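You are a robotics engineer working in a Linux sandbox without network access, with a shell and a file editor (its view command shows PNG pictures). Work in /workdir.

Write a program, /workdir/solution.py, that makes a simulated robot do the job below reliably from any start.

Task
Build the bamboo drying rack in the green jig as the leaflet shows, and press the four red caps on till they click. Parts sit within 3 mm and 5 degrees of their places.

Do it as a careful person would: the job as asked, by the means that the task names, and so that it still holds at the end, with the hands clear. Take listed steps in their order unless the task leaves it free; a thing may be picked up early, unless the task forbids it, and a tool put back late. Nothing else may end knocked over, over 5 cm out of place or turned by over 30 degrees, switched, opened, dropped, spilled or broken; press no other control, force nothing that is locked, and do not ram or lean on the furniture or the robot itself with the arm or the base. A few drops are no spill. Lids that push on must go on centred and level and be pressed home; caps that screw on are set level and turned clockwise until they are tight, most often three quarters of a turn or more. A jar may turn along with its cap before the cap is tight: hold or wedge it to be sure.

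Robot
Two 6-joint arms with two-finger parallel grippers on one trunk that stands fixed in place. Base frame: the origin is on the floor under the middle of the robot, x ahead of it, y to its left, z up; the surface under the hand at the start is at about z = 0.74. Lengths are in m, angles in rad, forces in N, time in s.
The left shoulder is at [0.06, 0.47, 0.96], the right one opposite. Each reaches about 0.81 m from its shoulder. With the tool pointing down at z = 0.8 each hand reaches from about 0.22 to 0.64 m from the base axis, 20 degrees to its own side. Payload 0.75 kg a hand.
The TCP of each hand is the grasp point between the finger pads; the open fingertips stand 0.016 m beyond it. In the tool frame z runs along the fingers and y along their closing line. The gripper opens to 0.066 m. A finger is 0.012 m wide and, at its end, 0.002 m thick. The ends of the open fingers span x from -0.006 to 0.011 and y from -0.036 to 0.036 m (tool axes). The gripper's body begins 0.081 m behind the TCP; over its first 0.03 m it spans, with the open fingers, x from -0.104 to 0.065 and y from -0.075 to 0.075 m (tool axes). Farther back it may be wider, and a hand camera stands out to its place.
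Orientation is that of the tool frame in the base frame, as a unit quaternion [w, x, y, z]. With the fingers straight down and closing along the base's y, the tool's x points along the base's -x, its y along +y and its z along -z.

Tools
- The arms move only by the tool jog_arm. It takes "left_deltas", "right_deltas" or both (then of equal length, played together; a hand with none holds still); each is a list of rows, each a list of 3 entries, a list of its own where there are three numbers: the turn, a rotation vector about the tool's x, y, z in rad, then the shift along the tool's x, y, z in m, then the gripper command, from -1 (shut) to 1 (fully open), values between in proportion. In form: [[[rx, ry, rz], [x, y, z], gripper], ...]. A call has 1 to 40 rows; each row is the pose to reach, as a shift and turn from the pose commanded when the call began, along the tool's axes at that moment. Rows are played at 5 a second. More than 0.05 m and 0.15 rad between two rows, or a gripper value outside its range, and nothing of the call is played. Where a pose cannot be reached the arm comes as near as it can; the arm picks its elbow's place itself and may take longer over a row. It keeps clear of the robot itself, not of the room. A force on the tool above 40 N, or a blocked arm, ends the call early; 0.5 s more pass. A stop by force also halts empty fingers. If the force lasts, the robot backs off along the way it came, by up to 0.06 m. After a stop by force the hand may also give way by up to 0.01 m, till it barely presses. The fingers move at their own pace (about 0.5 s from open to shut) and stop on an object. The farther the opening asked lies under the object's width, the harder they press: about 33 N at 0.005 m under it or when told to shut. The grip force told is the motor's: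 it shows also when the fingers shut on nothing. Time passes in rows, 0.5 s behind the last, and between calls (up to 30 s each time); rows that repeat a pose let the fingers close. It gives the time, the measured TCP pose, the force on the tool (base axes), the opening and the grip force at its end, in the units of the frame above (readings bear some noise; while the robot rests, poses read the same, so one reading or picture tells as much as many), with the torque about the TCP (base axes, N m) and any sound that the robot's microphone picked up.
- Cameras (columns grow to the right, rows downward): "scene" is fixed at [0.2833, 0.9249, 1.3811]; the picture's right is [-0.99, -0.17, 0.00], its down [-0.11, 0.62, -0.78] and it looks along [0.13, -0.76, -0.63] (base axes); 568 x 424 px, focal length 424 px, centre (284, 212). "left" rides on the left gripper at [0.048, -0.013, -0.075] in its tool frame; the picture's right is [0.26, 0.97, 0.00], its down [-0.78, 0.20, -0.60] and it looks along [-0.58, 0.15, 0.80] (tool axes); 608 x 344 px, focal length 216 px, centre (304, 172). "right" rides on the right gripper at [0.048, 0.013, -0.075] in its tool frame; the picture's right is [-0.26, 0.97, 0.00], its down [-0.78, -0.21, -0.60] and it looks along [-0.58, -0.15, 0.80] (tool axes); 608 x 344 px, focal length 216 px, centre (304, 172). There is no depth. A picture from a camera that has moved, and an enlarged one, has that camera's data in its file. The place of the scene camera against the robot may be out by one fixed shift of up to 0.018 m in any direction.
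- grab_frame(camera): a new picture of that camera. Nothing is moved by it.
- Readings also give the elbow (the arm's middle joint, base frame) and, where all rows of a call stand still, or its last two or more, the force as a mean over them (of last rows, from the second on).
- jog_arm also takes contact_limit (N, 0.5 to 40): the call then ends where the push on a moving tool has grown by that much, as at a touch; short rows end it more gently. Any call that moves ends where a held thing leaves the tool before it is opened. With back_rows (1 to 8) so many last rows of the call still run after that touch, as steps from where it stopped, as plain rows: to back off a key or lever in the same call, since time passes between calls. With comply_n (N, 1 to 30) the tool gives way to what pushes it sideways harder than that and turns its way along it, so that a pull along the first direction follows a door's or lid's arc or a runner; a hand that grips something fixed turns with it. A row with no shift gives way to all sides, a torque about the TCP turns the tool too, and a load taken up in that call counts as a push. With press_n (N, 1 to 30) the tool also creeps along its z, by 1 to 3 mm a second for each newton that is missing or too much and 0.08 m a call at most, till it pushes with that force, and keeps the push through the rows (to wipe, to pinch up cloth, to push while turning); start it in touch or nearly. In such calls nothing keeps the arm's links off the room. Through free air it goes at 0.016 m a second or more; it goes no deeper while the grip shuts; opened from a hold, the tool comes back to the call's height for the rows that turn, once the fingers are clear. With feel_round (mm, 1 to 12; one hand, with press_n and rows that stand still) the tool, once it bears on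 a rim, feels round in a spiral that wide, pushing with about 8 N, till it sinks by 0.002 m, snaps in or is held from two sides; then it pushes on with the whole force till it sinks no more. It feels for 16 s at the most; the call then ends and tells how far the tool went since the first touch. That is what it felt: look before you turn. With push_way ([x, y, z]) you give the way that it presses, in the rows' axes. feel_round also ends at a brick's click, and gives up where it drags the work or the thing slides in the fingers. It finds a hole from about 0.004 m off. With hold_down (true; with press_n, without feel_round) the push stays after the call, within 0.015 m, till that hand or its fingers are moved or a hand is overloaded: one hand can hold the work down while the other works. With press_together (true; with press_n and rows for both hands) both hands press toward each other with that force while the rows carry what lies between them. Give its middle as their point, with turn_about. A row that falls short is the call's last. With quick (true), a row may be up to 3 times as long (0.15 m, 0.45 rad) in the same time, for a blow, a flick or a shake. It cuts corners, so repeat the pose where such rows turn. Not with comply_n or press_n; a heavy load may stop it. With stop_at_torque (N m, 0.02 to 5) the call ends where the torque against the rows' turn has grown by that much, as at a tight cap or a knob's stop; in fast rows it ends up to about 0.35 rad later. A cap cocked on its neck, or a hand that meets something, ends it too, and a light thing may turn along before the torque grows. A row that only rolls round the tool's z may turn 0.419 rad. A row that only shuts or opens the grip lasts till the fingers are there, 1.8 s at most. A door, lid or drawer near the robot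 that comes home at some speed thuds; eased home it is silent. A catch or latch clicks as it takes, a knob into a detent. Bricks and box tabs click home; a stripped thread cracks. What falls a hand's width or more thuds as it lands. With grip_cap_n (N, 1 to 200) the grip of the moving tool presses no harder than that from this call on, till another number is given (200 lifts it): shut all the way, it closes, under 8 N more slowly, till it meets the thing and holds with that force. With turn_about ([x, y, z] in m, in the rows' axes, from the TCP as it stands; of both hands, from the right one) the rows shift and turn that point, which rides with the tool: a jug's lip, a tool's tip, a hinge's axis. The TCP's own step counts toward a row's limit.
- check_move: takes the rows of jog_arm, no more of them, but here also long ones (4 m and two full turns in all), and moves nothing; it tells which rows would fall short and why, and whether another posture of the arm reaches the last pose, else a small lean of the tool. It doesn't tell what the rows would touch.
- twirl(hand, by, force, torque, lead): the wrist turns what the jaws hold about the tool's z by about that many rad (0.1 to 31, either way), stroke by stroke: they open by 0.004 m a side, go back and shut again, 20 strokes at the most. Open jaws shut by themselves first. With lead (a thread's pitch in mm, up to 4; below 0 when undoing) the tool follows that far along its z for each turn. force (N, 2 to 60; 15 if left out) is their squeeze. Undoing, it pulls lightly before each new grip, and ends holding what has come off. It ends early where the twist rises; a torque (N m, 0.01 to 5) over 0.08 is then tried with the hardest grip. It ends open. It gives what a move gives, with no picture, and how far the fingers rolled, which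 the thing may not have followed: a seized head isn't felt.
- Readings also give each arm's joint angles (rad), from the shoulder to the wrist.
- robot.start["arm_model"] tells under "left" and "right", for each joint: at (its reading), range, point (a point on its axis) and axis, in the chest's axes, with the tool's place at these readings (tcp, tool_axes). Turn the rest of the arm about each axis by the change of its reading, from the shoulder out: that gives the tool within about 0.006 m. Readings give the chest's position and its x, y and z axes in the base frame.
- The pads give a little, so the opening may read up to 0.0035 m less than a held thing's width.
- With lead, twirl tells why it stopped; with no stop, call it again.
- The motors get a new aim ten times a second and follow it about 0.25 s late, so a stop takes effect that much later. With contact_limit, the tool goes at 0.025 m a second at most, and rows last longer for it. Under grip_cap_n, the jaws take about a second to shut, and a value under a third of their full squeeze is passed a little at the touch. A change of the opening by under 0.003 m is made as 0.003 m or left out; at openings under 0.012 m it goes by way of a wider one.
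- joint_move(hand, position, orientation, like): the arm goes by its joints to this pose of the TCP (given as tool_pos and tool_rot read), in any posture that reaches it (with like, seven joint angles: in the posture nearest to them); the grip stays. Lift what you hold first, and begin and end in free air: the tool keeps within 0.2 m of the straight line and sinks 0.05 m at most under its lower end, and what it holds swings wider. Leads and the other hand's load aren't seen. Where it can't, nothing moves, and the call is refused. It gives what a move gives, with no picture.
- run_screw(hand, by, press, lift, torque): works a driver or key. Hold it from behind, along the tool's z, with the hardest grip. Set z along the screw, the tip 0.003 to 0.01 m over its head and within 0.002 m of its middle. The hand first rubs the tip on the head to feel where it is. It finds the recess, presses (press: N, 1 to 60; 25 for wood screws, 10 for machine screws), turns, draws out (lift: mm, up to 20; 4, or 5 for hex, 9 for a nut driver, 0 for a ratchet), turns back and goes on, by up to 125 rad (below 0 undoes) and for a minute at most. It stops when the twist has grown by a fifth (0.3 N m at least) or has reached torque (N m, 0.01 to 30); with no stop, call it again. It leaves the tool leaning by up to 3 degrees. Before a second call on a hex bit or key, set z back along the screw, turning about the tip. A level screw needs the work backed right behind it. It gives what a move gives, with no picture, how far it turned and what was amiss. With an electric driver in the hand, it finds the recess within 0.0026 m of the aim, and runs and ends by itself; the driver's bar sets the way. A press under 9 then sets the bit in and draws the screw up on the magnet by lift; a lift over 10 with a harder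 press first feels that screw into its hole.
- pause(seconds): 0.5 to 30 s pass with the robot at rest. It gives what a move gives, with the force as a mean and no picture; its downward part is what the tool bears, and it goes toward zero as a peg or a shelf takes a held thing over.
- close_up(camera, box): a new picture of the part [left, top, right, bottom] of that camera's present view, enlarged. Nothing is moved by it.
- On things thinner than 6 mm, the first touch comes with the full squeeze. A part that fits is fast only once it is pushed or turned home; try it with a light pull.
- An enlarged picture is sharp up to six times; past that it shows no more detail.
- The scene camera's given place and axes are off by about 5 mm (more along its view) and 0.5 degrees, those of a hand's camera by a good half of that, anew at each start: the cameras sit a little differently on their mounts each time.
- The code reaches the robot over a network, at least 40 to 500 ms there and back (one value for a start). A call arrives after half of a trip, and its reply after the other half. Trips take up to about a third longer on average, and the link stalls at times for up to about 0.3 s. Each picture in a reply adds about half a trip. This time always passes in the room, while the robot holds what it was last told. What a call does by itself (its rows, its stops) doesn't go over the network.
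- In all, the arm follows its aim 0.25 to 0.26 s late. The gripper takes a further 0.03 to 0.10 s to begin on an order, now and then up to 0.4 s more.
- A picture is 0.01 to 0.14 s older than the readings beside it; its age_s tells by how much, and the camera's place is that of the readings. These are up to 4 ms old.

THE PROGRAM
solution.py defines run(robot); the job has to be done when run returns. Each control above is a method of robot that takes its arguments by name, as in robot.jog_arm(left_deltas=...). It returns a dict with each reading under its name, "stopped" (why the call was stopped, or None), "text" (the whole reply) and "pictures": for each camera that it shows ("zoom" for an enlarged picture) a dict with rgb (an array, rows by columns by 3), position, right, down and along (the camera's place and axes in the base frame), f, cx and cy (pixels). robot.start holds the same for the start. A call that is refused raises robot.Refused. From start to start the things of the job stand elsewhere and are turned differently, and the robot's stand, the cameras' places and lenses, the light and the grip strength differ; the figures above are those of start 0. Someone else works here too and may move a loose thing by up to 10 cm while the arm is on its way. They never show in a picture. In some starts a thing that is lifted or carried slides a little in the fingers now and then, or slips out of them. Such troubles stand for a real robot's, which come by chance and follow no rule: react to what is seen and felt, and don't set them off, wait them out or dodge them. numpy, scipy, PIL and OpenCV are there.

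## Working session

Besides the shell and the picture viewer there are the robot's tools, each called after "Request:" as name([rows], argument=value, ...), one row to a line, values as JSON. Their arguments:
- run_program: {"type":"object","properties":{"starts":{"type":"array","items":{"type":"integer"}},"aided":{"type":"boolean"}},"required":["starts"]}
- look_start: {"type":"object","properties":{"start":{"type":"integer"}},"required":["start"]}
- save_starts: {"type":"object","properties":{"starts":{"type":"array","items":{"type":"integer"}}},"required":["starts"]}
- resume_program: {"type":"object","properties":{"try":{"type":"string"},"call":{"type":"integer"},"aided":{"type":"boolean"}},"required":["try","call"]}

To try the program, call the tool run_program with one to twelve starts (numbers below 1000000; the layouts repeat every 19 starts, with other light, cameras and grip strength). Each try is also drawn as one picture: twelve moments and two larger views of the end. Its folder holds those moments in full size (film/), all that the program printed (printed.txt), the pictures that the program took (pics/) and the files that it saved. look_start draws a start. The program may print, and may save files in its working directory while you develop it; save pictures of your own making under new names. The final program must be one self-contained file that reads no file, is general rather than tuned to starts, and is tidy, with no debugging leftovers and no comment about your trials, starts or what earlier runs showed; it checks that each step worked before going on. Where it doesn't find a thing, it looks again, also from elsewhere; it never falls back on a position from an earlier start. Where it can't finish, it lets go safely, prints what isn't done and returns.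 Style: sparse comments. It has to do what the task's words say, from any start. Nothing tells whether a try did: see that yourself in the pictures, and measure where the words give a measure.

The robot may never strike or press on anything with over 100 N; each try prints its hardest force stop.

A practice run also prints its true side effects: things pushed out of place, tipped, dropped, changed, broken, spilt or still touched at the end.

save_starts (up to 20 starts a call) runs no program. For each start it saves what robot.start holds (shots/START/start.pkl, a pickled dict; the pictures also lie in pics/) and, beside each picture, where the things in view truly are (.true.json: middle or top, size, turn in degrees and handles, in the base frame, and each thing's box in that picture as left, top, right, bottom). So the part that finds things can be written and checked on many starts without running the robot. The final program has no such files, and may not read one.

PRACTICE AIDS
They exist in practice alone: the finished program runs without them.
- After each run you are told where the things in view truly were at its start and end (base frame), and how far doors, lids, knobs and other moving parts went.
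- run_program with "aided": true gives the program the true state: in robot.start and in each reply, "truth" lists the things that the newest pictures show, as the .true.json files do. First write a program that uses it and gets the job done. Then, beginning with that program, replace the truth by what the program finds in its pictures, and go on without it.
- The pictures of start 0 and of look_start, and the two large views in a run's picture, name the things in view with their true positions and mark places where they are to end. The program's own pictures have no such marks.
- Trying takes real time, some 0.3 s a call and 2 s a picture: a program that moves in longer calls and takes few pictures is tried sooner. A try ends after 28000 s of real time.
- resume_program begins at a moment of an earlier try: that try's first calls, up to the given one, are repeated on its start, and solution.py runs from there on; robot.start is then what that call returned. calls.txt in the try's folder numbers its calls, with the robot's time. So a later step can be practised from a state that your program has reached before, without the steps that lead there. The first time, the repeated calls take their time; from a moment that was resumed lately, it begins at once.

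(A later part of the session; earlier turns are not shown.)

```bash
cd /workdir && cat dev/src/c_shapes* dev/src/d_colour* dev/src/e_vision*
```

```text
# ---------------------------------------------------------------- shapes

TABLE, PLATE, WALL, FOOT, RAIL, PALE, COVER, CAP, FINGER, DOWEL, OTHER = range(11)
SHADED = 16
HALF_WIDTH = 0.012
DOWEL_X, HOLE_X, NOTCH_PITCH = 0.075, 0.122, 0.042
PLATE_HEIGHT = 0.012


def box(xs, ys, zs, material):
    lo, hi = np.sort(np.array([xs, ys, zs]) * MM, axis=1).T
    return lo, hi, material


def circle(x, radius, z, n=24):
    a = np.arange(n) * 2 * np.pi / n
    out = np.c_[np.cos(a), np.sin(a), 0 * a]
    return out * radius + [x, 0, z], np.cross([0, 0, 1], out)


class Shape:
    """Boxes and upright pins (x, radius, bottom, top, rounding of the top, material); the origin is under the middle."""

    def __init__(self, name, boxes=(), pins=(), holes=(), nodes=(), step=3 * MM):
        self.name, self.pins = name, pins
        self.lo, self.hi, self.materials = (np.array([b[k] for b in boxes]) for k in range(3))
        if boxes:
            self.length, self.height = 2 * self.hi[:, 0].max(), self.hi[:, 2].max()
            self.material = boxes[0][2]
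        else:
            self.length, self.height, self.material = 2 * pins[0][1], pins[0][3], pins[0][5]
        edges = [self.box_edge(lo, hi, axis, a, b, step)
                 for lo, hi, _ in boxes for axis in range(3) for a in (0, 1) for b in (0, 1)]
        edges += [circle(x, r, z0, 40) for x, r, z0, *_ in pins if not boxes]
        self.edges = [np.vstack(e) for e in zip(*edges)]
        ends = [(x + s * r, s * r, z) for x, r, z0, z1, _, _ in pins for s, z in ((-1, z0), (1, z1))]
        ends = np.array(ends + [corner for b in boxes for corner in b[:2]])
        self.bounds = np.array([ends.min(0), ends.max(0)])
        self.core = np.array([(x, y, min(self.height, 0.018) - 0.001) for y in (-0.004, 0.004)
                              for x in np.linspace(-0.5, 0.5, 20) * (self.length - 0.012)])
        self.pegs = np.array([(x, 0, z) for x, _, z0, z1, _, _ in pins if boxes
                              for z in np.linspace(z0 + 0.015, z1 - 0.004, 4)]).reshape(-1, 3)
        across = np.linspace(-9 * MM, 9 * MM, 10)
        self.holes = [circle(x, 4.8 * MM, self.height) for x in holes]
        self.nodes = [(np.c_[x + 0 * across, across, self.height + 0 * across], np.tile([0.0, 1, 0], (10, 1)))
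                      for x in nodes]

    @staticmethod
    def box_edge(lo, hi, axis, a, b, step):
        size = hi[axis] - lo[axis]
        n = max(2, int(size / (step if size > 0.03 else step / 1.5)))
        P = np.empty((n, 3))
        P[:, axis] = lo[axis] + size * (np.arange(n) + 0.5) / n
        P[:, (axis + 1) % 3] = (lo, hi)[a][(axis + 1) % 3]
        P[:, (axis + 2) % 3] = (lo, hi)[b][(axis + 2) % 3]
        return P, np.tile(np.eye(3)[axis], (n, 1))

    def outline(self, eye):
        """Edge points with their directions, as seen from the eye."""
        edges = [self.edges]
        for x, r, z0, z1, rounding, _ in self.pins:
            to_eye = eye - [x, 0, z1 - rounding]
            slant = np.arccos(min(1, r / norm(to_eye[:2])))
            turns = np.arctan2(to_eye[1], to_eye[0]) + np.linspace(slant, 2 * np.pi - slant, int(r / 0.00036))
            out = np.c_[np.cos(turns), np.sin(turns), 0 * turns]
            rise = np.linspace(z0 + MM, z1 - rounding, 12)[:, None] * [0, 0, 1] + [x, 0, 0]
            edges += [(rise + r * side, np.tile([0.0, 0, 1], (len(rise), 1))) for side in out[[0, -1]]]
            away, above = out @ to_eye - (r - rounding), to_eye[2]
            up = np.arctan2(above, away) - np.arccos(np.minimum(rounding / np.hypot(away, above), 1))
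            crest = out * (r - rounding + rounding * np.cos(up))[:, None] + [x, 0, z1 - rounding]
            crest[:, 2] += rounding * np.sin(up)
            edges.append((crest, unit(np.gradient(crest, axis=0))))
        return [np.vstack(e) for e in zip(*edges)]

    def may_hit(self, eye, rays):
        with np.errstate(divide="ignore", invalid="ignore"):
            a, b = (self.bounds[:, None] - eye) / rays
        return np.maximum(a, b).min(1) >= np.minimum(a, b).max(1)

    def cast(self, eye, rays, up):
        """Depth and material of the first hit of each ray, and whether that is a steep face, which lies in shade."""
        depths, shaded, materials = [], [], list(self.materials)
        with np.errstate(divide="ignore", invalid="ignore"):
            if materials:
                a, b = (self.lo - eye) / rays[:, None], (self.hi - eye) / rays[:, None]
                entry = np.minimum(a, b)
                near, far = entry.max(2), np.maximum(a, b).min(2)
                depths = list(np.where((far >= near) & (near > 0), near, np.inf).T)
                shaded = list(np.take_along_axis(-np.sign(rays) * up < 0.55, entry.argmax(2), 1).T)
            for x, r, z0, z1, rounding, material in self.pins:
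                depths.append(pin_depth(eye - [x, 0, z0], rays, r, z1 - z0, rounding))
                shaded.append(np.zeros(len(rays), bool))
                materials.append(material)
        first, each = np.argmin(depths, axis=0), np.arange(len(rays))
        return np.array(depths)[first, each], np.array(materials)[first], np.array(shaded)[first, each]

    def distance(self, P):
        """Signed distance of each point to the shape."""
        gaps = []
        if len(self.materials):
            d = np.maximum(self.lo - P[:, None], P[:, None] - self.hi)
            gaps = list((norm(np.maximum(d, 0), axis=2) + np.minimum(d.max(2), 0)).T)
        for x, r, z0, z1, _, _ in self.pins:
            d = np.c_[np.hypot(P[:, 0] - x, P[:, 1]) - r, np.maximum(z0 - P[:, 2], P[:, 2] - z1)]
            gaps.append(norm(np.maximum(d, 0), axis=1) + np.minimum(d.max(1), 0))
        return np.min(gaps, axis=0)


def pin_depth(eye, rays, radius, height, rounding):
    a, b = (rays[:, :2] ** 2).sum(1), rays[:, :2] @ eye[:2]
    root = np.sqrt(b * b - a * (eye[:2] @ eye[:2] - radius ** 2))
    c, d = -eye[2] / rays[:, 2], (height - eye[2]) / rays[:, 2]
    near, far = np.maximum((-b - root) / a, np.minimum(c, d)), np.minimum((-b + root) / a, np.maximum(c, d))
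    depth = np.where((far >= near) & (near > 0), near, np.inf)
    open_rays = np.flatnonzero(np.isfinite(depth))
    for _ in range(8):
        P = eye + rays[open_rays] * depth[open_rays, None]
        beyond = np.maximum(1 - (radius - rounding) / norm(P[:, :2], axis=1, keepdims=True), 0)
        out = np.c_[P[:, :2] * beyond, np.maximum(P[:, 2] - height + rounding, 0)]
        gap, closing = norm(out, axis=1) - rounding, -(unit(out) * rays[open_rays]).sum(1)
        depth[open_rays] += np.where(gap < 1e-6, 0, np.where(closing > 0, gap / closing, np.inf))
        open_rays = open_rays[(gap >= 1e-6) & (closing > 0)]
    return depth


def jig_shape():
    boxes = [box((-114.7, 114.7), (-154.7, 154.7), (-12, 0), PLATE)]
    for s in (-1, 1):
        for y in (-122, 122):
            boxes.append(box((s * 100.8, s * 106.8), (y - 18.8, y + 18.8), (0, 6), WALL))
            boxes += [box((s * 45, s * 100.8), (y + t * 12.8, y + t * 18.8), (0, 6), WALL) for t in (-1, 1)]
    return Shape("jig", boxes, step=4 * MM)


def rail_shape():
    edges = [-140] + [42 * k + s * 12.8 for k in range(-2, 3) for s in (-1, 1)] + [140]
    teeth = [box(edges[i:i + 2], (-12, 12), (8, 16), RAIL) for i in range(0, 12, 2)]
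    return Shape("rail", [box((-140, 140), (-12, 12), (0, 8), RAIL)] + teeth, holes=(-HOLE_X, HOLE_X))


JIG = jig_shape()
SHAPES = {
    "foot": Shape("foot", [box((-100, 100), (-12, 12), (0, 18), FOOT)],
                  [(x, 0.004, 0.018, 0.054, 0.003, DOWEL) for x in (-DOWEL_X, DOWEL_X)]),
    "rail": rail_shape(),
    "slat": Shape("slat", [box((-100, 100), (-12, 12), (0, 8), PALE)], nodes=(-0.035, 0.035)),
    "cover": Shape("cover", [box((-140, 140), (-12, 12), (0, 8), COVER)], holes=(-HOLE_X, HOLE_X), nodes=(-0.06, 0.06)),
    "cap": Shape("cap", pins=[(0, 0.0095, 0, 0.018, 0.002, CAP)]),
}
COUNTS = {"foot": 2, "rail": 2, "slat": 5, "cover": 2, "cap": 4}
THIN = ("slat", "cover")
# Where the parts belong in the jig's frame, in the leaflet's order.
SEATS = ([("foot", shift(y=y)) for y in (-HOLE_X, HOLE_X)]
         + [("rail", pose(rz(np.pi / 2), (x, 0, 0.018))) for x in (DOWEL_X, -DOWEL_X)]
         + [("slat", shift(0, k * NOTCH_PITCH, 0.026)) for k in (2, 1, 0, -1, -2)]
         + [("cover", pose(rz(np.pi / 2), (x, 0, 0.034))) for x in (DOWEL_X, -DOWEL_X)]
         + [("cap", shift(x, y, 0.042)) for y in (HOLE_X, -HOLE_X) for x in (DOWEL_X, -DOWEL_X)])

# Hulls of a finger's blade and knuckle in the tool frame, y counted from its pad.
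FINGER_HULLS = [np.array(hull) * MM for hull in (
    [(s * x, y, z) for s in (-1, 1) for x, y, z in ((6, 0, 16), (6, 2.5, 16), (15, 24, -24), (18, 1.5, -50))],
    [(x, y, z) for y in (2, 34) for x, z in ((-19, -48), (-22, -62), (14, -24), (21, -30), (26, -42), (24, -62))])]



# ---------------------------------------------------------------- colours

PLATE_COLOUR = np.array([0.75, 1, 0.77])
# Material; mean and spread of log red/green, log blue/green and log green; how the two ratios go together.
COLOURS = [
    (TABLE, (0.23, -0.29, 4.4), (0.02, 0.026, 0.4), -0.2),
    (TABLE, (0.26, -0.33, 4.2), (0.024, 0.03, 0.6), -0.4),
    (PLATE, (-0.27, -0.24, 4.7), (0.045, 0.025, 0.5), 0.5),
    (WALL, (0.19, -0.22, 4.1), (0.035, 0.035, 0.45), -0.4),
    (FOOT, (0.335, -0.42, 4.3), (0.034, 0.06, 0.45), -0.7),
    (RAIL, (0.26, -0.62, 4.7), (0.03, 0.09, 0.4), -0.6),
    (PALE, (0.19, -0.45, 4.9), (0.028, 0.045, 0.35), -0.6),
    (PALE, (0.1, -0.35, 5.42), (0.06, 0.07, 0.09), -0.8),
    (PALE, (0.02, -0.2, 5.55), (0.05, 0.1, 0.04), 0),
    (COVER, (-0.02, -0.63, 4.85), (0.028, 0.11, 0.4), 0.3),
    (CAP, (0.96, -0.21, 4.1), (0.16, 0.07, 0.5), 0),
    (CAP, (0.58, -0.1, 4.95), (0.13, 0.04, 0.16), -0.5),
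    (FINGER, (0.03, -0.07, 3.7), (0.04, 0.05, 0.55), -0.4),
]


def likeness(rgb, tint):
    """How likely each colour is to be each material; without a tint the colour cast is taken as unknown."""
    c = (rgb * (1 if tint is None else tint) + 8).astype(np.float32)
    light = np.log(c[..., 1])
    red, blue = np.log(c[..., 0]) - light, np.log(c[..., 2]) - light
    grain = (1.5 / c[..., 1]) ** 2 + (0.06 ** 2 if tint is None else 0)
    like = np.zeros(light.shape + (OTHER + 1,), np.float32)
    like[..., OTHER] = 4
    for material, mean, spread, link in COLOURS:
        a, b = red - mean[0], blue - mean[1]
        aa, bb, ab = spread[0] ** 2 + grain, spread[1] ** 2 + grain, link * spread[0] * spread[1]
        det = aa * bb - ab * ab
        far = (a * a * bb + b * b * aa - 2 * a * b * ab) / det + ((light - mean[2]) / spread[2]) ** 2
        like[..., material] += (1 + far / 7) ** -5 / np.sqrt(det) / spread[2]
    like /= like.sum(-1, keepdims=True)
    like[..., DOWEL] = like[..., PALE] + like[..., RAIL]
    return like

# ---------------------------------------------------------------- pictures

PLAIN = 0.04


def camera_pose(picture):
    return pose(square(np.array([picture["right"], picture["down"], picture["along"]]).T), picture["position"])


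def unhidden(lens, gap, f, centre, size):
    """The pixels that the fingers leave free."""
    free = np.ones(size[::-1], np.uint8)
    for side in (-1, 1):
        for hull in FINGER_HULLS:
            X = apply(inv(lens), (hull + [0, gap / 2, 0]) * [1, side, 1])
            outline = cv2.convexHull((f * X[:, :2] / np.maximum(X[:, 2:], 1e-3) + centre).astype(np.int32))
            cv2.fillConvexPoly(free, outline, 0)
            cv2.polylines(free, [outline], True, 0, int(2 + f / 70))
    return free


class View:
    """A picture with its camera's true pose and the pixels that the fingers leave free."""

    def __init__(self, picture, arm=None):
        self.rgb, self.arm = np.asarray(picture["rgb"]), arm
        self.f, self.centre = picture["f"], np.array([picture["cx"], picture["cy"]]) - 0.5
        self.size = np.array(self.rgb.shape[1::-1])
        self.T = camera_pose(picture)
        self.free = np.ones(self.rgb.shape[:2], np.uint8)
        if arm:
            self.q = arm.solve(self.T @ inv(arm.mount), arm.q)[0]
            self.load, self.gap = arm.load(self.q), arm.gap
            self.update()
        trace("view", self)

    def tool(self, cal=None):
        return self.arm.fk(self.q + self.arm.bend(self.load, self.arm.cal if cal is None else cal))

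    def update(self):
        self.T = self.tool() @ self.arm.lens()
        self.free = unhidden(self.arm.lens(), self.gap, self.f, self.centre, self.size)

    def likeness(self, rgb):
        return likeness(rgb, self.arm.tint if self.arm else None)

    def pixels(self, X):
        return self.f * X[..., :2] / np.maximum(X[..., 2:], 1e-3) + self.centre

    def project(self, P):
        return self.pixels(apply(inv(self.T), P))

    def rays(self, uv):
        return np.c_[(uv - self.centre) / self.f, np.ones(len(uv))] @ self.T[:3, :3].T

    def clear(self, uv):
        inside = ((uv >= 1) & (uv < self.size - 2)).all(-1)
        ij = np.where(inside[..., None], uv + 0.5, 0).astype(int)
        return inside & (self.free[ij[..., 1], ij[..., 0]] > 0)

    def shows(self, P):
        X = apply(inv(self.T), P)
        return self.clear(self.pixels(X)) & (X[..., 2] > 0.02)

    def colours(self, uv):
        return cv2.remap(self.rgb, uv.astype(np.float32), None, cv2.INTER_LINEAR,
                         borderMode=cv2.BORDER_REPLICATE).astype(np.float32)

    def cast(self, uv, things):
        """What each pixel should show: its depth, and its material plus SHADED on a steep face."""
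        rays = self.rays(uv)
        depth, face = np.full(len(uv), np.inf), np.full(len(uv), TABLE)
        for shape, T in things:
            eye, local = apply(inv(T), self.T[:3, 3]), rays @ T[:3, :3]
            near = np.flatnonzero(shape.may_hit(eye, local))
            if len(near):
                d, material, shaded = shape.cast(eye, local[near], T[2, :3])
                face[near] = np.where(d < depth[near], material + SHADED * shaded, face[near])
                depth[near] = np.minimum(d, depth[near])
        return depth, face


def visible(view, P, D, T, things):
    """Those edge points that show in the view, with their pixels and the normals there."""
    X = apply(inv(view.T) @ T, P)
    uv = view.pixels(X)
    keep = np.flatnonzero((X[:, 2] > 0.02) & view.clear(uv))
    keep = keep[view.cast(uv[keep], things)[0] > X[keep, 2] - 0.6 * MM]
    along = unit(view.project(apply(T, P[keep] + 1e-4 * D[keep])) - uv[keep])
    return P[keep], uv[keep], along[:, ::-1] * [-1, 1], view.f / X[keep, 2]


def profiles(view, uv, normal, reach):
    s = np.arange(-reach - 3, reach + 3.01, 0.5)
    grid = uv[:, None] + normal[:, None] * s[:, None]
    along = normal[:, None, ::-1] * [-1, 1]
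    return s[6:-6], sum(view.colours(grid + k * along) for k in (-1, 0, 1)) / 3, view.clear(grid)


def peaks(s, score, strength, least):
    """Where each row of the score is highest, refined on the strength."""
    rows = np.arange(len(score))
    crest = np.zeros(score.shape, bool)
    crest[:, 1:-1] = (strength[:, 1:-1] >= strength[:, :-2]) & (strength[:, 1:-1] >= strength[:, 2:])
    score = score * crest
    j = np.clip((score * np.exp(-0.5 * (s / s[-1]) ** 2)).argmax(1), 1, len(s) - 2)
    a, b, c = (strength[rows, j + k] for k in (-1, 0, 1))
    return s[j] + 0.25 * np.clip((a - c) / (a - 2 * b + c - 1e-6), -2, 2), score[rows, j] > least


def match_outline(view, shape, T, things, reach):
    P, uv, normal, scale = visible(view, *shape.outline(apply(inv(T), view.T[:3, 3])), T, things)
    if not len(P):
        return P, uv, normal, np.zeros(0, bool)
    pixels = int(np.clip(reach * np.median(scale), 3, 45))
    offsets = np.array([-pixels - 2.5, -2.5, -0.25, 0.25, 2.5, pixels + 2.5])
    probes = (uv + normal * offsets[:, None, None]).reshape(-1, 2)
    depth, face = (a.reshape(6, -1) for a in view.cast(probes, things))
    own = np.abs(depth - view.f / scale) < 0.7 * MM + 3 / scale
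    alone = view.cast(probes[2 * len(P):4 * len(P)], [(shape, T)])[0].reshape(2, -1)
    own[2:4] |= np.isfinite(alone) & (alone <= depth[2:4]) & np.isinf(alone[::-1])
    rank = own * (1 + (face < SHADED) + 2 * np.isin(face, (PLATE, PALE, DOWEL)))
    rank[(face == PLATE) & (shape is JIG)] = 5
    flip = rank[3] > rank[2]
    level = apply(inv(T), view.T[:3, 3] + view.rays(probes) * np.minimum(depth, 9).reshape(-1, 1))[:, 2].reshape(6, -1)
    face, level = np.where(flip, face[::-1], face), np.where(flip, level[::-1], level)
    normal = np.where(flip[:, None], -normal, normal)
    inner, outer = face[2], face[3]
    crease = outer == inner + SHADED
    keep = (inner != outer) & (face[1] == inner) & (rank[2:4].max(0) > 0) & (inner != TABLE)
    keep &= (inner < SHADED) | (face[0] == inner) & (outer != inner - SHADED)
    keep &= np.where(crease, level[3] < P[:, 2], face[4] % SHADED == outer % SHADED)
    keep &= view.clear(uv + 3 * normal) & view.clear(uv - 3 * normal)
    P, uv, normal, inner, crease = P[keep], uv[keep], normal[keep], inner[keep], crease[keep]
    if not len(P):
        return P, uv, normal, np.zeros(0, bool)
    s, colour, clear = profiles(view, uv, normal, pixels)
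    like = view.likeness(colour)
    mine = np.take_along_axis(like, inner[:, None, None] % SHADED, 2)[..., 0]
    light = np.log(colour[..., 1] + 10)
    slope = norm(colour[:, 8:-4] - colour[:, 4:-8], axis=2) / (norm(colour[:, 6:-6], axis=2) + 30)
    darker = np.clip((light[:, 1:-11] - light[:, 11:-1]) / 0.4, 0, 1) * crease[:, None]
    differs = np.maximum(1 - mine[:, 11:-1], darker) - like[:, 11:-1, FINGER]
    brown = like[:, 1:-11, [TABLE, FOOT, DOWEL]].sum(2) * np.isin(inner, (FOOT, DOWEL))[:, None]
    plain = 0.4 * np.minimum(brown, 1) * np.clip(slope / PLAIN - 1, 0, 1)
    fits = np.maximum(mine[:, 1:-11] * differs, plain) * clear[:, 1:-11] * clear[:, 11:-1]
    at, good = peaks(s, np.sqrt(slope) * fits * (fits > 0.15), slope, 0.04)
    use = good | (inner < SHADED)
    return P[use], (uv + normal * at[:, None])[use], normal[use], good[use]


def match_mark(view, mark, is_hole, T, things, reach):
    """Matches the rim of a hole or the dark line of a bamboo node."""
    P, uv, normal, scale = visible(view, *mark, T, things)
    if len(P) < 5 or scale.min() < 1200:
        return P[:0], uv[:0], normal[:0], np.zeros(0, bool)
    if is_hole:
        middle = view.project(apply(T, mark[0].mean(0)))
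        normal = normal * np.sign(((uv - middle) * normal).sum(1))[:, None]
    s, colour, clear = profiles(view, uv, normal, int(np.clip(reach * np.median(scale), 3, 20)))
    light = np.log(colour[..., 1] + 10)
    if is_hole:
        strength = light[:, 8:-4] - light[:, 4:-8]
        strength = strength * colour[:, 6:-6, 1] / colour[..., 1].max(1, keepdims=True).clip(1)
    else:
        light = cv2.GaussianBlur(light, (0, 0), max(0.8, np.median(scale) * 0.8 * MM), sigmaY=0.01)
        strength = np.minimum(light[:, :-12], light[:, 12:]) - light[:, 6:-6]
    at, good = peaks(s, strength * clear[:, 6:-6], strength, 0.08 if is_hole else 0.025)
    use = good | clear[:, len(s) // 2:len(s) // 2 + 13].all(1) & (not is_hole)
    return P[use], (uv + normal * at[:, None])[use], normal[use], good[use]


class Fit:
    """The pose of a shape that best explains some views, given a guess and its spread along the shape's axes.

    The spread is that of the pivot. Each camera may be off by the slack, and its edges may bleed a little.
    Riders move with the shape, others only hide it.
    """

    def __init__(self, shape, guess, views, spread, others=(), reaches=(6, 3, 1.5, 1), start=None,
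                 slack=0.01 * MM, riders=(), pivot=(0, 0, 0)):
        pieces = [(shape, np.eye(4))] + [(rider, inv(guess) @ T) for rider, T in riders]
        prior = np.diag(np.r_[spread, [slack, slack, slack, 0.4] * len(views)] ** -2)
        lever = np.eye(len(prior))
        lever[:3, 3:6] = np.cross(np.eye(3), pivot).T
        prior = lever.T @ prior @ lever
        self.T = guess if start is None else start
        errors = np.zeros((len(views), 4))
        for reach in np.array(reaches) * MM:
            matches = [self.match(view, pieces, shift(*error[:3]) @ self.T, list(others), reach)
                       for view, error in zip(views, errors)]
            for step in range(5):
                H, g = prior.copy(), -prior @ np.r_[untwist(inv(guess) @ self.T), errors.ravel()]
                self.support = 0
                for i, (view, (P, uv, normal, bleed, _)) in enumerate(zip(views, matches)):
                    M = inv(view.T) @ shift(*errors[i, :3]) @ self.T
                    X = apply(M, P)
                    miss = ((uv - view.pixels(X)) * normal).sum(1) - bleed * errors[i, 3]
                    scale = view.f / X[:, 2]
                    push = np.c_[normal, -(normal * X[:, :2]).sum(1) / X[:, 2]] * scale[:, None] @ M[:3, :3]
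                    J = np.zeros((len(P), len(prior)))
                    J[:, :6] = np.c_[push, np.cross(P, push)]
                    J[:, 6 + 4 * i:10 + 4 * i] = np.c_[push @ self.T[:3, :3].T, bleed]
                    noise = np.hypot(0.4, 0.15 * MM * scale)
                    width = np.maximum(1.5 * noise, reach * scale * 0.55 ** (step + 1))
                    w = 1 / (1 + (miss / width) ** 2) ** 2 / noise ** 2 / (1 + len(P) / 40)
                    H += J.T @ (J * w[:, None])
                    g += J.T @ (w * miss)
                    self.support += (np.abs(miss) < 2.5 * noise).sum()
                change = np.linalg.solve(H, g)
                self.T = self.T @ twist(change[:6])
                errors += change[6:].reshape(-1, 4)
        self.share = self.support / max(sum(m[4] for m in matches), 1)
        self.covariance = np.linalg.inv(H)[:6, :6]
        trace("fit", self, pieces, views, matches, errors)

    @staticmethod
    def match(view, pieces, T, others, reach):
        things, found = [(shape, T @ offset) for shape, offset in pieces], []
        for i, (shape, offset) in enumerate(pieces):
            everything = things + others
            kinds = [(match_outline(view, *things[i], everything, reach), 1)]
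            if reach < 6 * MM:
                kinds += [(match_mark(view, mark, True, things[i][1], everything, reach), -1) for mark in shape.holes]
                kinds += [(match_mark(view, mark, False, things[i][1], everything, reach), 0) for mark in shape.nodes]
            found += [(apply(offset, P), uv, normal, np.full(len(P), bleed), good) for (P, uv, normal, good), bleed in kinds]
        *columns, good = (np.concatenate(column) for column in zip(*found))
        return *(column[good] for column in columns), len(good)


class Chart:
    """What the views show on a level plane: the likeness to each material, cell by cell."""

    def __init__(self, corner, size, z, cell):
        self.corner, self.cell = np.array(corner), cell
        i, j = np.mgrid[:int(size[0] / cell), :int(size[1] / cell)]
        self.points = np.dstack([corner[0] + i * cell, corner[1] + j * cell, z + 0 * i])
        self.sum = np.zeros(i.shape + (OTHER + 1,), np.float32)
        self.weight = np.zeros(i.shape, np.float32)

    def add(self, view):
        X = apply(inv(view.T), self.points)
        uv = view.pixels(X)
        seen = view.clear(uv) & (X[..., 2] > 0.02)
        sight = view.T[:3, 3] - self.points[seen]
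        steep = np.clip(sight[:, 2] / norm(sight, axis=1), 0, 1)
        like = view.likeness(view.colours(uv)[seen])
        weight = (np.minimum(view.f / X[seen, 2] / 500, 2) * steep ** 2) ** 2 * (1 - 0.9 * like[:, FINGER])
        self.sum[seen] += like * weight[:, None]
        self.weight[seen] += weight

    def evidence(self, *materials):
        return (2 * self.sum[..., list(materials)].sum(2) - self.weight) / (self.weight + 0.01)

    def rectangles(self, evidence, length, width, rim, turns):
        """For each cell, the best match with a rectangle that has a rim of something else, and its heading."""
        n = int((np.hypot(length, width) / 2 + rim) / self.cell) + 2
        x, y = np.mgrid[-n:n + 1, -n:n + 1] * self.cell
        best, turned = np.full(evidence.shape, -9.0), np.zeros(evidence.shape)
        for a in turns:
            out = np.maximum(np.abs(x * np.cos(a) + y * np.sin(a)) - length / 2,
                             np.abs(y * np.cos(a) - x * np.sin(a)) - width / 2)
            inside, around = out < 0, (out > rim / 4) & (out < rim)
            kernel = (inside / inside.sum() - around / around.sum()).astype(np.float32) / 2
            score = cv2.filter2D(evidence, -1, kernel, borderType=cv2.BORDER_CONSTANT)
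            turned[score > best] = a
            best = np.maximum(best, score)
        return best, turned
```

```bash
cd /workdir && cat dev/src/e_world* dev/src/f_calib* dev/src/g_bench*
```

```text
# ---------------------------------------------------------------- parts

class Part:
    def __init__(self, kind, T):
        self.kind, self.shape, self.T = kind, SHAPES[kind], T
        self.seat = None
        self.clicked = False

    @property
    def placed(self):
        return self.seat is not None

    @property
    def middle(self):
        return apply(self.T, [0, 0, self.shape.height / 2])


def resemblance(views, points, material, thing, others):
    """How many of a thing's points the views show, and how well their colour fits the material."""
    P = apply(thing[1], points)
    shown, total = np.zeros(len(P)), 0.0
    for view in views:
        uv = view.project(P)
        depth, face = view.cast(uv, [thing])
        seen = view.shows(P) & (face == material) & (depth <= view.cast(uv, others)[0])
        like = view.likeness(view.colours(uv[None])[0])[seen]
        total += like[:, material].sum() + 0.6 * (material == RAIL) * like[:, PALE].sum()
        shown += seen
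    return (shown > 0).mean(), total / max(shown.sum(), 1)


def best_views(views, shape, T, count):
    """Views that show the shape large, from above and from different sides."""
    P = apply(T, shape.core)
    sights = unit(np.array([view.T[:3, 3] - T[:3, 3] for view in views]))
    worth = np.array([view.shows(P) * np.sqrt(view.f) / norm(view.T[:3, 3] - T[:3, 3]) for view in views])
    worth *= sights[:, 2:] ** 4
    chosen, covered = [], np.zeros(len(P))
    while len(chosen) < count and worth.any():
        i = int((np.sqrt(covered + worth) - np.sqrt(covered)).sum(1).argmax())
        chosen.append(views[i])
        covered += worth[i]
        worth *= np.minimum(norm(sights - sights[i], axis=1, keepdims=True) / 0.3 + 0.02, 1) ** 2
        worth[i] = 0
    return chosen


def nearby(things, T, radius=0.3):
    return [(shape, S) for shape, S in things if norm(S[:2, 3] - T[:2, 3]) < radius]


def loose_spread(kind, height):
    if kind == "cap":
        return np.array([0.01, 0.01, height, 1e-3, 1e-3, 1e-3])
    return np.array([0.015, 0.01, height, 0.3 if kind in THIN else 0.1 if kind == "foot" else 5 * height, 8 * height, 0.06])


def stands_out(views, shape, T, others):
    """False where it is as bright beside the part as on it, as on a sheet of paper."""
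    view = best_views(views, shape, T, 1)[0]
    body = np.median(view.colours(view.project(apply(T, shape.core))[None])[0, :, 1])
    for side in (-1, 1):
        uv = view.project(apply(T, shape.core * [1, 0, 1] + [0, side * 0.019, 0]))
        uv = uv[view.clear(uv) & (view.cast(uv, others + [(shape, T)])[1] % SHADED != shape.material)]
        if len(uv) > 10 and np.median(view.colours(uv[None])[0, :, 1]) > 0.85 * body:
            return False
    return True


def confirm(kind, guess, views, others, slack, height):
    """Fits a part near the guess, whose height is as doubtful as given; gives its pose if the views bear it out."""
    shape, others = SHAPES[kind], nearby(others, guess)
    guess = rolled(guess, shape, -roll_of(guess))
    views = best_views(views, shape, guess, 3)
    if not views:
        return None
    spread, reaches = loose_spread(kind, height), (9, 5, 2.5, 1.5)
    best = Fit(shape, guess, views, np.minimum(spread, [1, 1, 1, 0.01, 0.003, 1]), others, reaches, slack=slack)
    for roll in {"cap": (), "rail": (0,), "foot": (0, -0.3, 0.3)}.get(kind, (0, -0.7, 0.7)):
        if best.share > 0.93 and roll:
            break
        fit = Fit(shape, guess, views, spread, others, reaches, rolled(guess, shape, roll), slack)
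        if fit.share > best.share + 0.03 and fit.support > 0.8 * best.support:
            best = fit
    shown, colour = resemblance(views, shape.core, shape.material, (shape, best.T), others)
    trace("confirm", kind, best, shown, colour)
    good = shown > 0.5 and colour > 0.35 and best.share > 0.4 and colour + best.share > 1.15
    if kind == "foot":
        pegs = resemblance(views, shape.pegs, DOWEL, (shape, best.T), others)[1]
        good = shown > 0.5 and pegs > 0.3 and best.share + pegs + min(colour, 0.4) > 1.4
    return best.T if good else None


def candidates(chart, kind, table):
    shape = SHAPES[kind]
    evidence = chart.evidence(shape.material)
    if kind == "cap":
        score, turned = chart.rectangles(evidence, 0.017, 0.017, 0.022, [0])
    else:
        score, turned = chart.rectangles(evidence, shape.length, 0.02, 0.014, np.arange(-90, 90, 3) * DEG)
    for _ in range(COUNTS[kind] + 4):
        at = np.unravel_index(score.argmax(), score.shape)
        if score[at] < (0.76 if kind == "cap" else 0.3):
            break
        T = pose(rz(turned[at]), np.r_[chart.points[at][:2], table + 0.009 * (kind in THIN)])
        trace("candidate", kind, T, score[at])
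        local = np.abs(apply(inv(T), chart.points))
        score[(local[..., 0] < max(0.7 * shape.length, 0.018)) & (local[..., 1] < 0.018)] = -1
        yield T


def settled(shape, T, things):
    """The pose in which the shape comes to rest if it is let down on the things, no lower than T."""
    flat, x = pose(rz(heading(T)), T[:3, 3]), np.linspace(-0.5, 0.5, 41) * shape.length
    z = np.arange(0.001, 0.08, 0.002)
    P = apply(flat, np.stack(np.meshgrid(x, [-0.008, 0, 0.008], z, indexing="ij"), -1).reshape(-1, 3))
    solid = np.any([other.distance(apply(inv(S), P)) < 0 for other, S in things], axis=0)
    ground = (solid.reshape(len(x), 3, -1) * (z + 0.001)).max((1, 2))
    slopes = np.linspace(-0.4, 0.4, 81) * (shape.length > 0.1)
    heights = (ground - slopes[:, None] * x).max(1)
    i = (heights + 0.005 * np.abs(slopes)).argmin()
    return flat @ pose(ry(-np.arctan(slopes[i])), (0, 0, heights[i]))


def overlap(A, B, kind):
    x, y, _ = np.abs(apply(inv(A), B[:3, 3]))
    return x < SHAPES[kind].length / 2 + 0.005 and y < 0.014


def roll_of(T):
    return np.arctan2(T[2, 1], T[2, 2])


def rolled(T, shape, angle):
    """The pose turned about the shape's own long axis."""
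    return T @ shift(z=shape.height / 2) @ pose(rx(angle)) @ shift(z=-shape.height / 2)

# ---------------------------------------------------------------- looking

FREE_SPREAD = np.r_[[0.03] * 3, [0.1] * 3]


def tool_turn(yaw, lean=0.0, roll=0.0):
    """Fingers down, leaning toward the heading yaw; the hand's camera looks that way too."""
    return rz(yaw) @ rx(roll) @ ry(-lean) @ DOWN


class Eyes:
    """Finds the jig, calibrates both arms on it and chooses where to look from."""

    def __init__(self, robot):
        self.robot = robot
        self.arms = {hand: Arm(robot, hand) for hand in HANDS}
        self.table = 0.74
        self.jig = None
        self.sightings = []
        self.tints = {hand: [] for hand in HANDS}

    def other(self, arm):
        return self.arms["right" if arm.hand == "left" else "left"]

    def park(self, arm):
        spot = arm.shoulder + [0.24, arm.side * 0.02, 0.1]
        if norm(arm.tool[:3, 3] - spot) > 0.04:
            self.travel(arm, pose(DOWN, spot), self.table + 0.16)

    def travel(self, arm, goal, height, pace=0.035):
        """Moves to the goal, no lower than the height on the way."""
        here, goals = arm.tool, []
        if norm(goal[:2, 3] - here[:2, 3]) > 0.03 or norm(rotvec(goal[:3, :3] @ here[:3, :3].T)) > 0.3:
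            goals = [arm.raised(T, height) for T in (here, goal) if T[2, 3] < height - 0.005]
        arm.move(*goals, goal, pace=pace)

    def viewpoint(self, arm, target, yaw, lean, distance, sight=(-0.33, 0, 0.94)):
        """The tool pose from which the camera sees the target in that direction, or None."""
        R = tool_turn(yaw, lean)
        T = pose(R, target - R @ (unit(np.array(sight)) * distance + arm.mount[:3, 3]))
        behind = self.jig is not None and T[0, 3] > self.jig[0, 3] + 0.16
        if T[2, 3] < self.table + 0.11 or T[0, 3] < 0.2 or behind or arm.side * T[1, 3] < -0.12:
            return None
        return T if arm.posture(T) is not None and arm.stretch(T) < arm.span - 0.02 else None

    def frame(self, arm, points, margin=14):
        """A picture enlarged on the points."""
        first = self.robot.start["pictures"][arm.hand]
        size = np.array(first["rgb"].shape[1::-1])
        X = apply(inv(arm.tool @ arm.lens()), points)
        X = X[X[:, 2] > 0.02]
        if not len(X):
            return arm.picture()
        uv = first["f"] * X[:, :2] / X[:, 2:] + [first["cx"], first["cy"]]
        lo, hi = np.clip(uv.min(0) - margin, 0, size), np.clip(uv.max(0) + margin, 0, size)
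        share = max(((hi - lo) / size).max(), 0.2)
        if share > 0.9:
            return arm.picture()
        lo = np.clip((lo + hi - share * size) / 2, 0, size * (1 - share))
        return arm.picture(np.r_[lo, lo + share * size])

    def spot_jig(self, views):
        chart = Chart((0.0, -0.9), (1.0, 1.8), self.table + PLATE_HEIGHT, 0.005)
        for view in views:
            chart.add(view)
        score, turned = chart.rectangles(chart.evidence(PLATE), 0.23, 0.31, 0.03, np.arange(-90, 90, 3) * DEG)
        at = np.unravel_index(score.argmax(), score.shape)
        return pose(rz(turned[at]), chart.points[at]) if score[at] > 0.25 else None

    def find_jig(self):
        for arm in self.arms.values():
            self.park(arm)
        scene = View(next(iter(self.robot.grab_frame(camera="scene")["pictures"].values())))
        self.jig = self.spot_jig([scene])
        for arm in self.arms.values():
            for y in (0.1, 0.35):
                if self.jig is None:
                    self.travel(arm, pose(DOWN, (0.3, arm.side * y, self.table + 0.33)), self.table + 0.2)
                    self.jig = self.spot_jig([arm.picture()])
            self.park(arm)
        if self.jig is None:
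            raise Trouble("the green jig was not found")

    def sight_jig(self, view, guess, reaches):
        fit = Fit(JIG, guess, [view], FREE_SPREAD, reaches=reaches)
        if fit.share < 0.6 or fit.support < 100:
            return None
        floor = np.diag(np.r_[[0.15 * MM] * 3, [0.03 * DEG] * 3] ** 2)
        uv = view.project(apply(fit.T, [(x, y, 0) for x in np.linspace(-0.1, 0.1, 15) for y in np.linspace(-0.09, 0.09, 15)]))
        colour = view.colours(uv[None])[0, view.clear(uv)]
        if len(colour) > 30:
            tints = self.tints[view.arm.hand]
            tints.append(PLATE_COLOUR / np.median(colour / colour[:, 1:2].clip(1), axis=0))
            view.arm.tint = np.median(tints, axis=0)
        return view, inv(view.T) @ fit.T, np.linalg.cholesky(np.linalg.inv(fit.covariance + floor)).T

    def adjust(self):
        """Solves for the jig's pose and both arms' errors from all sightings."""
        arms = list(self.arms.values())

        def unpack(v):
            cals = {arm.hand: CAL_MEAN + CAL_SPREAD * v[4 + 16 * i:20 + 16 * i] for i, arm in enumerate(arms)}
            return pose(rz(v[3] / 100), v[:3] / 100), cals

        def misses(v):
            jig, cals = unpack(v)
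            out = [v[4:]]
            for view, seen, weight in self.sightings:
                cal = cals[view.arm.hand]
                e = weight @ untwist(inv(jig) @ view.tool(cal) @ view.arm.lens(cal) @ seen)
                out.append(e * (1 + e @ e / 25) ** -0.25)
            return np.concatenate(out)

        v = np.concatenate([100 * self.jig[:3, 3], [100 * heading(self.jig)]]
                           + [(arm.cal - CAL_MEAN) / CAL_SPREAD for arm in arms])
        result = least_squares(misses, v, max_nfev=8, ftol=1e-3)
        self.jig, cals = unpack(result.x)
        for arm in arms:
            arm.cal = cals[arm.hand]
        self.table = self.jig[2, 3] - PLATE_HEIGHT
        trace("adjust", self, result)

    def calibration_poses(self, arm, count):
        random = np.random.default_rng(0)
        options = []
        for _ in range(1500):
            yaw, lean = -arm.side * random.uniform(-0.6, 2.0), random.uniform(-0.45, 0.6)
            target = apply(self.jig, np.r_[random.uniform(-0.04, 0.04, 2), 0])
            T = self.viewpoint(arm, target, yaw, lean, random.uniform(0.22, 0.55), (-0.42, random.uniform(-0.1, 0.1), 0.9))
            if T is not None:
                options.append((T, arm.posture(T) * [2, 1.5, 1.5, 1.5, 1, 0.7], norm(T[:3, 3] - target)))
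            if len(options) == 120:
                break
        if not options:
            raise Trouble("the jig is out of sight")
        chosen = [min(options, key=lambda o: abs(o[2] - 0.3) + norm(rotvec(o[0][:3, :3] @ DOWN)) / 5)]
        while len(chosen) < count:
            chosen.append(max(options, key=lambda o: min(norm(o[1] - c[1]) for c in chosen) / (0.15 + o[2])))
        tour = [chosen.pop(0)]
        while chosen:
            tour.append(chosen.pop(int(np.argmin([norm(c[1] - tour[-1][1]) for c in chosen]))))
        return [T for T, _, _ in tour]

    def calibrate(self):
        corners = np.array([(x, y, 0) for x in (-0.115, 0.115) for y in (-0.155, 0.155)])
        views = []
        for arm in sorted(self.arms.values(), key=lambda a: norm(a.shoulder - self.jig[:3, 3])):
            seen = 0
            for T in self.calibration_poses(arm, 12):
                self.travel(arm, T, self.table + 0.12)
                view = self.frame(arm, apply(self.jig, corners), 14 if seen > 1 else 45)
                views.append(view)
                sighting = self.sight_jig(view, self.jig, (12, 6, 3, 1.5)) if seen else None
                if sighting is None:
                    guess = self.spot_jig([view])
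                    sighting = None if guess is None else self.sight_jig(view, guess, (25, 15, 8, 4, 2, 1.5))
                if sighting:
                    self.sightings.append(sighting)
                    seen += 1
                    if seen in (1, 2, 4, 7):
                        self.adjust()
            if seen < 4:
                raise Trouble(f"the {arm.hand} camera could not make out the jig")
            self.park(arm)
        self.adjust()
        for view in views:
            view.update()
        self.sightings = [s for s in (self.sight_jig(view, self.jig, (3, 1.5)) for view in views) if s]
        self.adjust()
        for view in views:
            view.update()
        return views



LOOK_TURNS = [(yaw, lean) for yaw in np.arange(-12, 12) * np.pi / 12 for lean in np.arange(-0.3, 0.65, 0.15)]
LOOK_ROTATIONS = np.array([tool_turn(*turn) for turn in LOOK_TURNS])
LOOK_SIGHTS = unit(np.array([(x, y, 1) for x in (-0.15, -0.3, -0.5, -0.8) for y in (-0.4, 0, 0.4)]))


class Bench(Eyes):
    """Keeps track of the parts."""

    def __init__(self, robot):
        super().__init__(robot)
        self.parts = []
        self.bearers = []
        self.views = []

    @property
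    def clear_height(self):
        return self.table + 0.125

    def things(self, *without):
        return [(JIG, self.jig)] + [(part.shape, part.T) for part in self.parts if part not in without]

    def placed(self, kind):
        return [part for part in self.parts if part.kind == kind and part.placed]

    def loose(self, kind):
        return [part for part in self.parts if part.kind == kind and not part.placed]

    def on_jig(self, T):
        return (np.abs(apply(inv(self.jig), T[:3, 3])) < JIG.bounds[1])[:2].all()

    def lookout(self, arm, points, side, distance, yaw):
        """The best tool pose to see the points from, about that far toward that side and with about that heading."""
        first, lens = self.robot.start["pictures"][arm.hand], arm.lens()
        centre, size = np.array([first["cx"], first["cy"]]), np.array(first["rgb"].shape[1::-1])
        free = unhidden(lens, OPEN, first["f"], centre, size)
        turn, sight, far = (a.ravel() for a in np.meshgrid(np.arange(len(LOOK_TURNS)), np.arange(len(LOOK_SIGHTS)),
                                                           [0.85, 1, 1.2, 1.5, 1.9]))
        T = np.tile(np.eye(4), (len(turn), 1, 1))
        T[:, :3, :3] = R = LOOK_ROTATIONS[turn]
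        back = -np.einsum("nij,nj->ni", R, LOOK_SIGHTS[sight])
        T[:, :3, 3] = p = points.mean(0) + back * distance * far[:, None] - R @ lens[:3, 3]
        effort = arm.effort(T)
        fine = np.isfinite(effort) & (p[:, 2] > self.table + 0.115) & (arm.side * p[:, 1] > -0.2)
        fine &= (p[:, 0] > 0.18) & (p[:, 0] < self.jig[0, 3] + 0.2)
        T, turn, back, far, effort = T[fine], turn[fine], back[fine], far[fine], effort[fine]
        X = apply(inv(lens), (points - T[:, None, :3, 3]) @ T[:, :3, :3])
        uv = (first["f"] * X[..., :2] / np.maximum(X[..., 2:], 1e-3) + centre).astype(int)
        inside = ((uv > 8) & (uv < size - 8)).all(-1)
        uv *= inside[..., None]
        shown = (inside & (free[uv[..., 1], uv[..., 0]] > 0)).mean(1)
        yaws, leans = np.array(LOOK_TURNS)[turn].T
        cost = 1.2 * np.log(far) + 2 * norm(back - unit(np.array(side)), axis=1) - 5 * shown + 0.1 * effort
        cost += 0.25 * np.abs(wrap(yaws - yaw)) + 0.2 * np.abs(leans)
        for i in np.argsort(cost)[:200]:
            if arm.posture(T[i]) is not None:
                return T[i]
        raise Trouble("a place is out of sight")

    def take_over(self, arm):
        self.park(self.other(arm))

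    def look(self, arm, points, side=(0, 0, 1), distance=0.22, yaw=None):
        self.take_over(arm)
        goal = self.lookout(arm, points, side, distance, heading(arm.tool) + np.pi if yaw is None else yaw)
        arm.opening = OPEN
        self.travel(arm, goal, self.clear_height)
        return self.frame(arm, points, 22)

    def look_down(self, x, y, half, arm=None):
        arm = arm or self.arms["left" if y > 0 else "right"]
        steps = np.linspace(-half, half, 6)
        points = np.array([(x + dx, y + dy, self.table + 0.01) for dx in steps for dy in steps])
        return self.look(arm, points, distance=2.4 * half, yaw=0)

    def survey(self, wide=False, expected=()):
        """Looks over the whole table and lists the loose parts anew."""
        x, y = self.jig[:2, 3]
        columns = np.array([0.56, 0.33, 0.11, -0.11, -0.33, -0.56] if wide else [0.44, 0.22, 0, -0.22, -0.44])
        rows = (-0.07, 0.08, 0.23) if wide else (-0.01, 0.2)
        views = [self.look_down(x + dx, y + dy, 0.14)
                 for i, dy in enumerate(columns) for dx in rows[::(-1) ** i]]
        chart = Chart((x - 0.24, y - 0.68), (0.64, 1.32), self.table + 0.014, 0.003)
        for view in views:
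            chart.add(view)
        expected = list(expected) + [(part.kind, part.T) for part in self.parts if not part.placed]
        self.parts = [part for part in self.parts if part.placed]
        for kind in SHAPES:
            guesses = [T for name, T in expected if name == kind]
            for guess in guesses + [settled(SHAPES[kind], T, self.things()) for T in candidates(chart, kind, self.table)]:
                known = self.placed(kind) + self.loose(kind)
                beyond = guess[0, 3] > x + (0.24 if kind == "slat" else 0.38)
                if len(known) == COUNTS[kind] or beyond or any(overlap(part.T, guess, kind) for part in known):
                    continue
                T = confirm(kind, guess, views, self.things(), 1 * MM, (4 if kind in THIN else 1.5) * MM)
                if T is None or any(overlap(part.T, T, kind) for part in known):
                    continue
                if kind != "slat" or self.on_jig(T) or stands_out(views, SHAPES[kind], T, self.things()):
                    self.parts.append(Part(kind, T))
        self.bearers = self.bearers or [part.T for part in self.loose("slat")
                                        if part.T[2, 3] > self.table + 0.008 and abs(part.T[2, 0]) < 0.04]
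        trace("survey", self, chart, views)

    def views_of(self, arm, part, yaw=None):
        shape = part.shape
        points = apply(part.T, np.vstack([shape.core, shape.pegs, shape.bounds, shape.bounds * [1, -1, 1]]))
        across = unit(np.cross([0, 0, 1], part.T[:3, 0]))
        if part.kind == "cap":
            points = part.middle + 0.025 * np.array([(1, 0, 0), (-1, 0, 0), (0, 1, 0), (0, -1, 0), (0, 0, 0)])
            across = unit(np.cross([0, 0, 1], part.middle - arm.shoulder))
        distance = 0.2 if shape.length < 0.25 else 0.23
        self.views = [self.look(arm, points, [0, 0, 1] + s * 0.35 * across, distance, yaw) for s in (-1, 1)]
        return self.views

    def measure(self, part, views, *guesses):
        for guess in (part.T, *guesses):
            T = confirm(part.kind, guess, views, self.things(part), 0.35 * MM, (1.5 if part.kind == "cap" else 4) * MM)
            if T is not None:
                part.T = T
                return
        raise Trouble(f"a {part.kind} is not where it was expected")

    def anchor(self, view, *without, held=()):
        """The small shift by which the jig and the rack lie off in this view; the view is corrected by it."""
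        riders = [(part.shape, part.T) for part in self.parts if part.placed and part not in without]
        hiding = [(part.shape, part.T) for part in self.parts if not part.placed or part in without] + list(held)
        spread = np.r_[[1.5 * MM] * 3, [0.15 * DEG] * 3]
        fit = Fit(JIG, self.jig, [view], spread, nearby(hiding, self.jig), (4, 2, 1), riders=riders)
        off = fit.T @ inv(self.jig)
        view.T = inv(off) @ view.T
        return off
```

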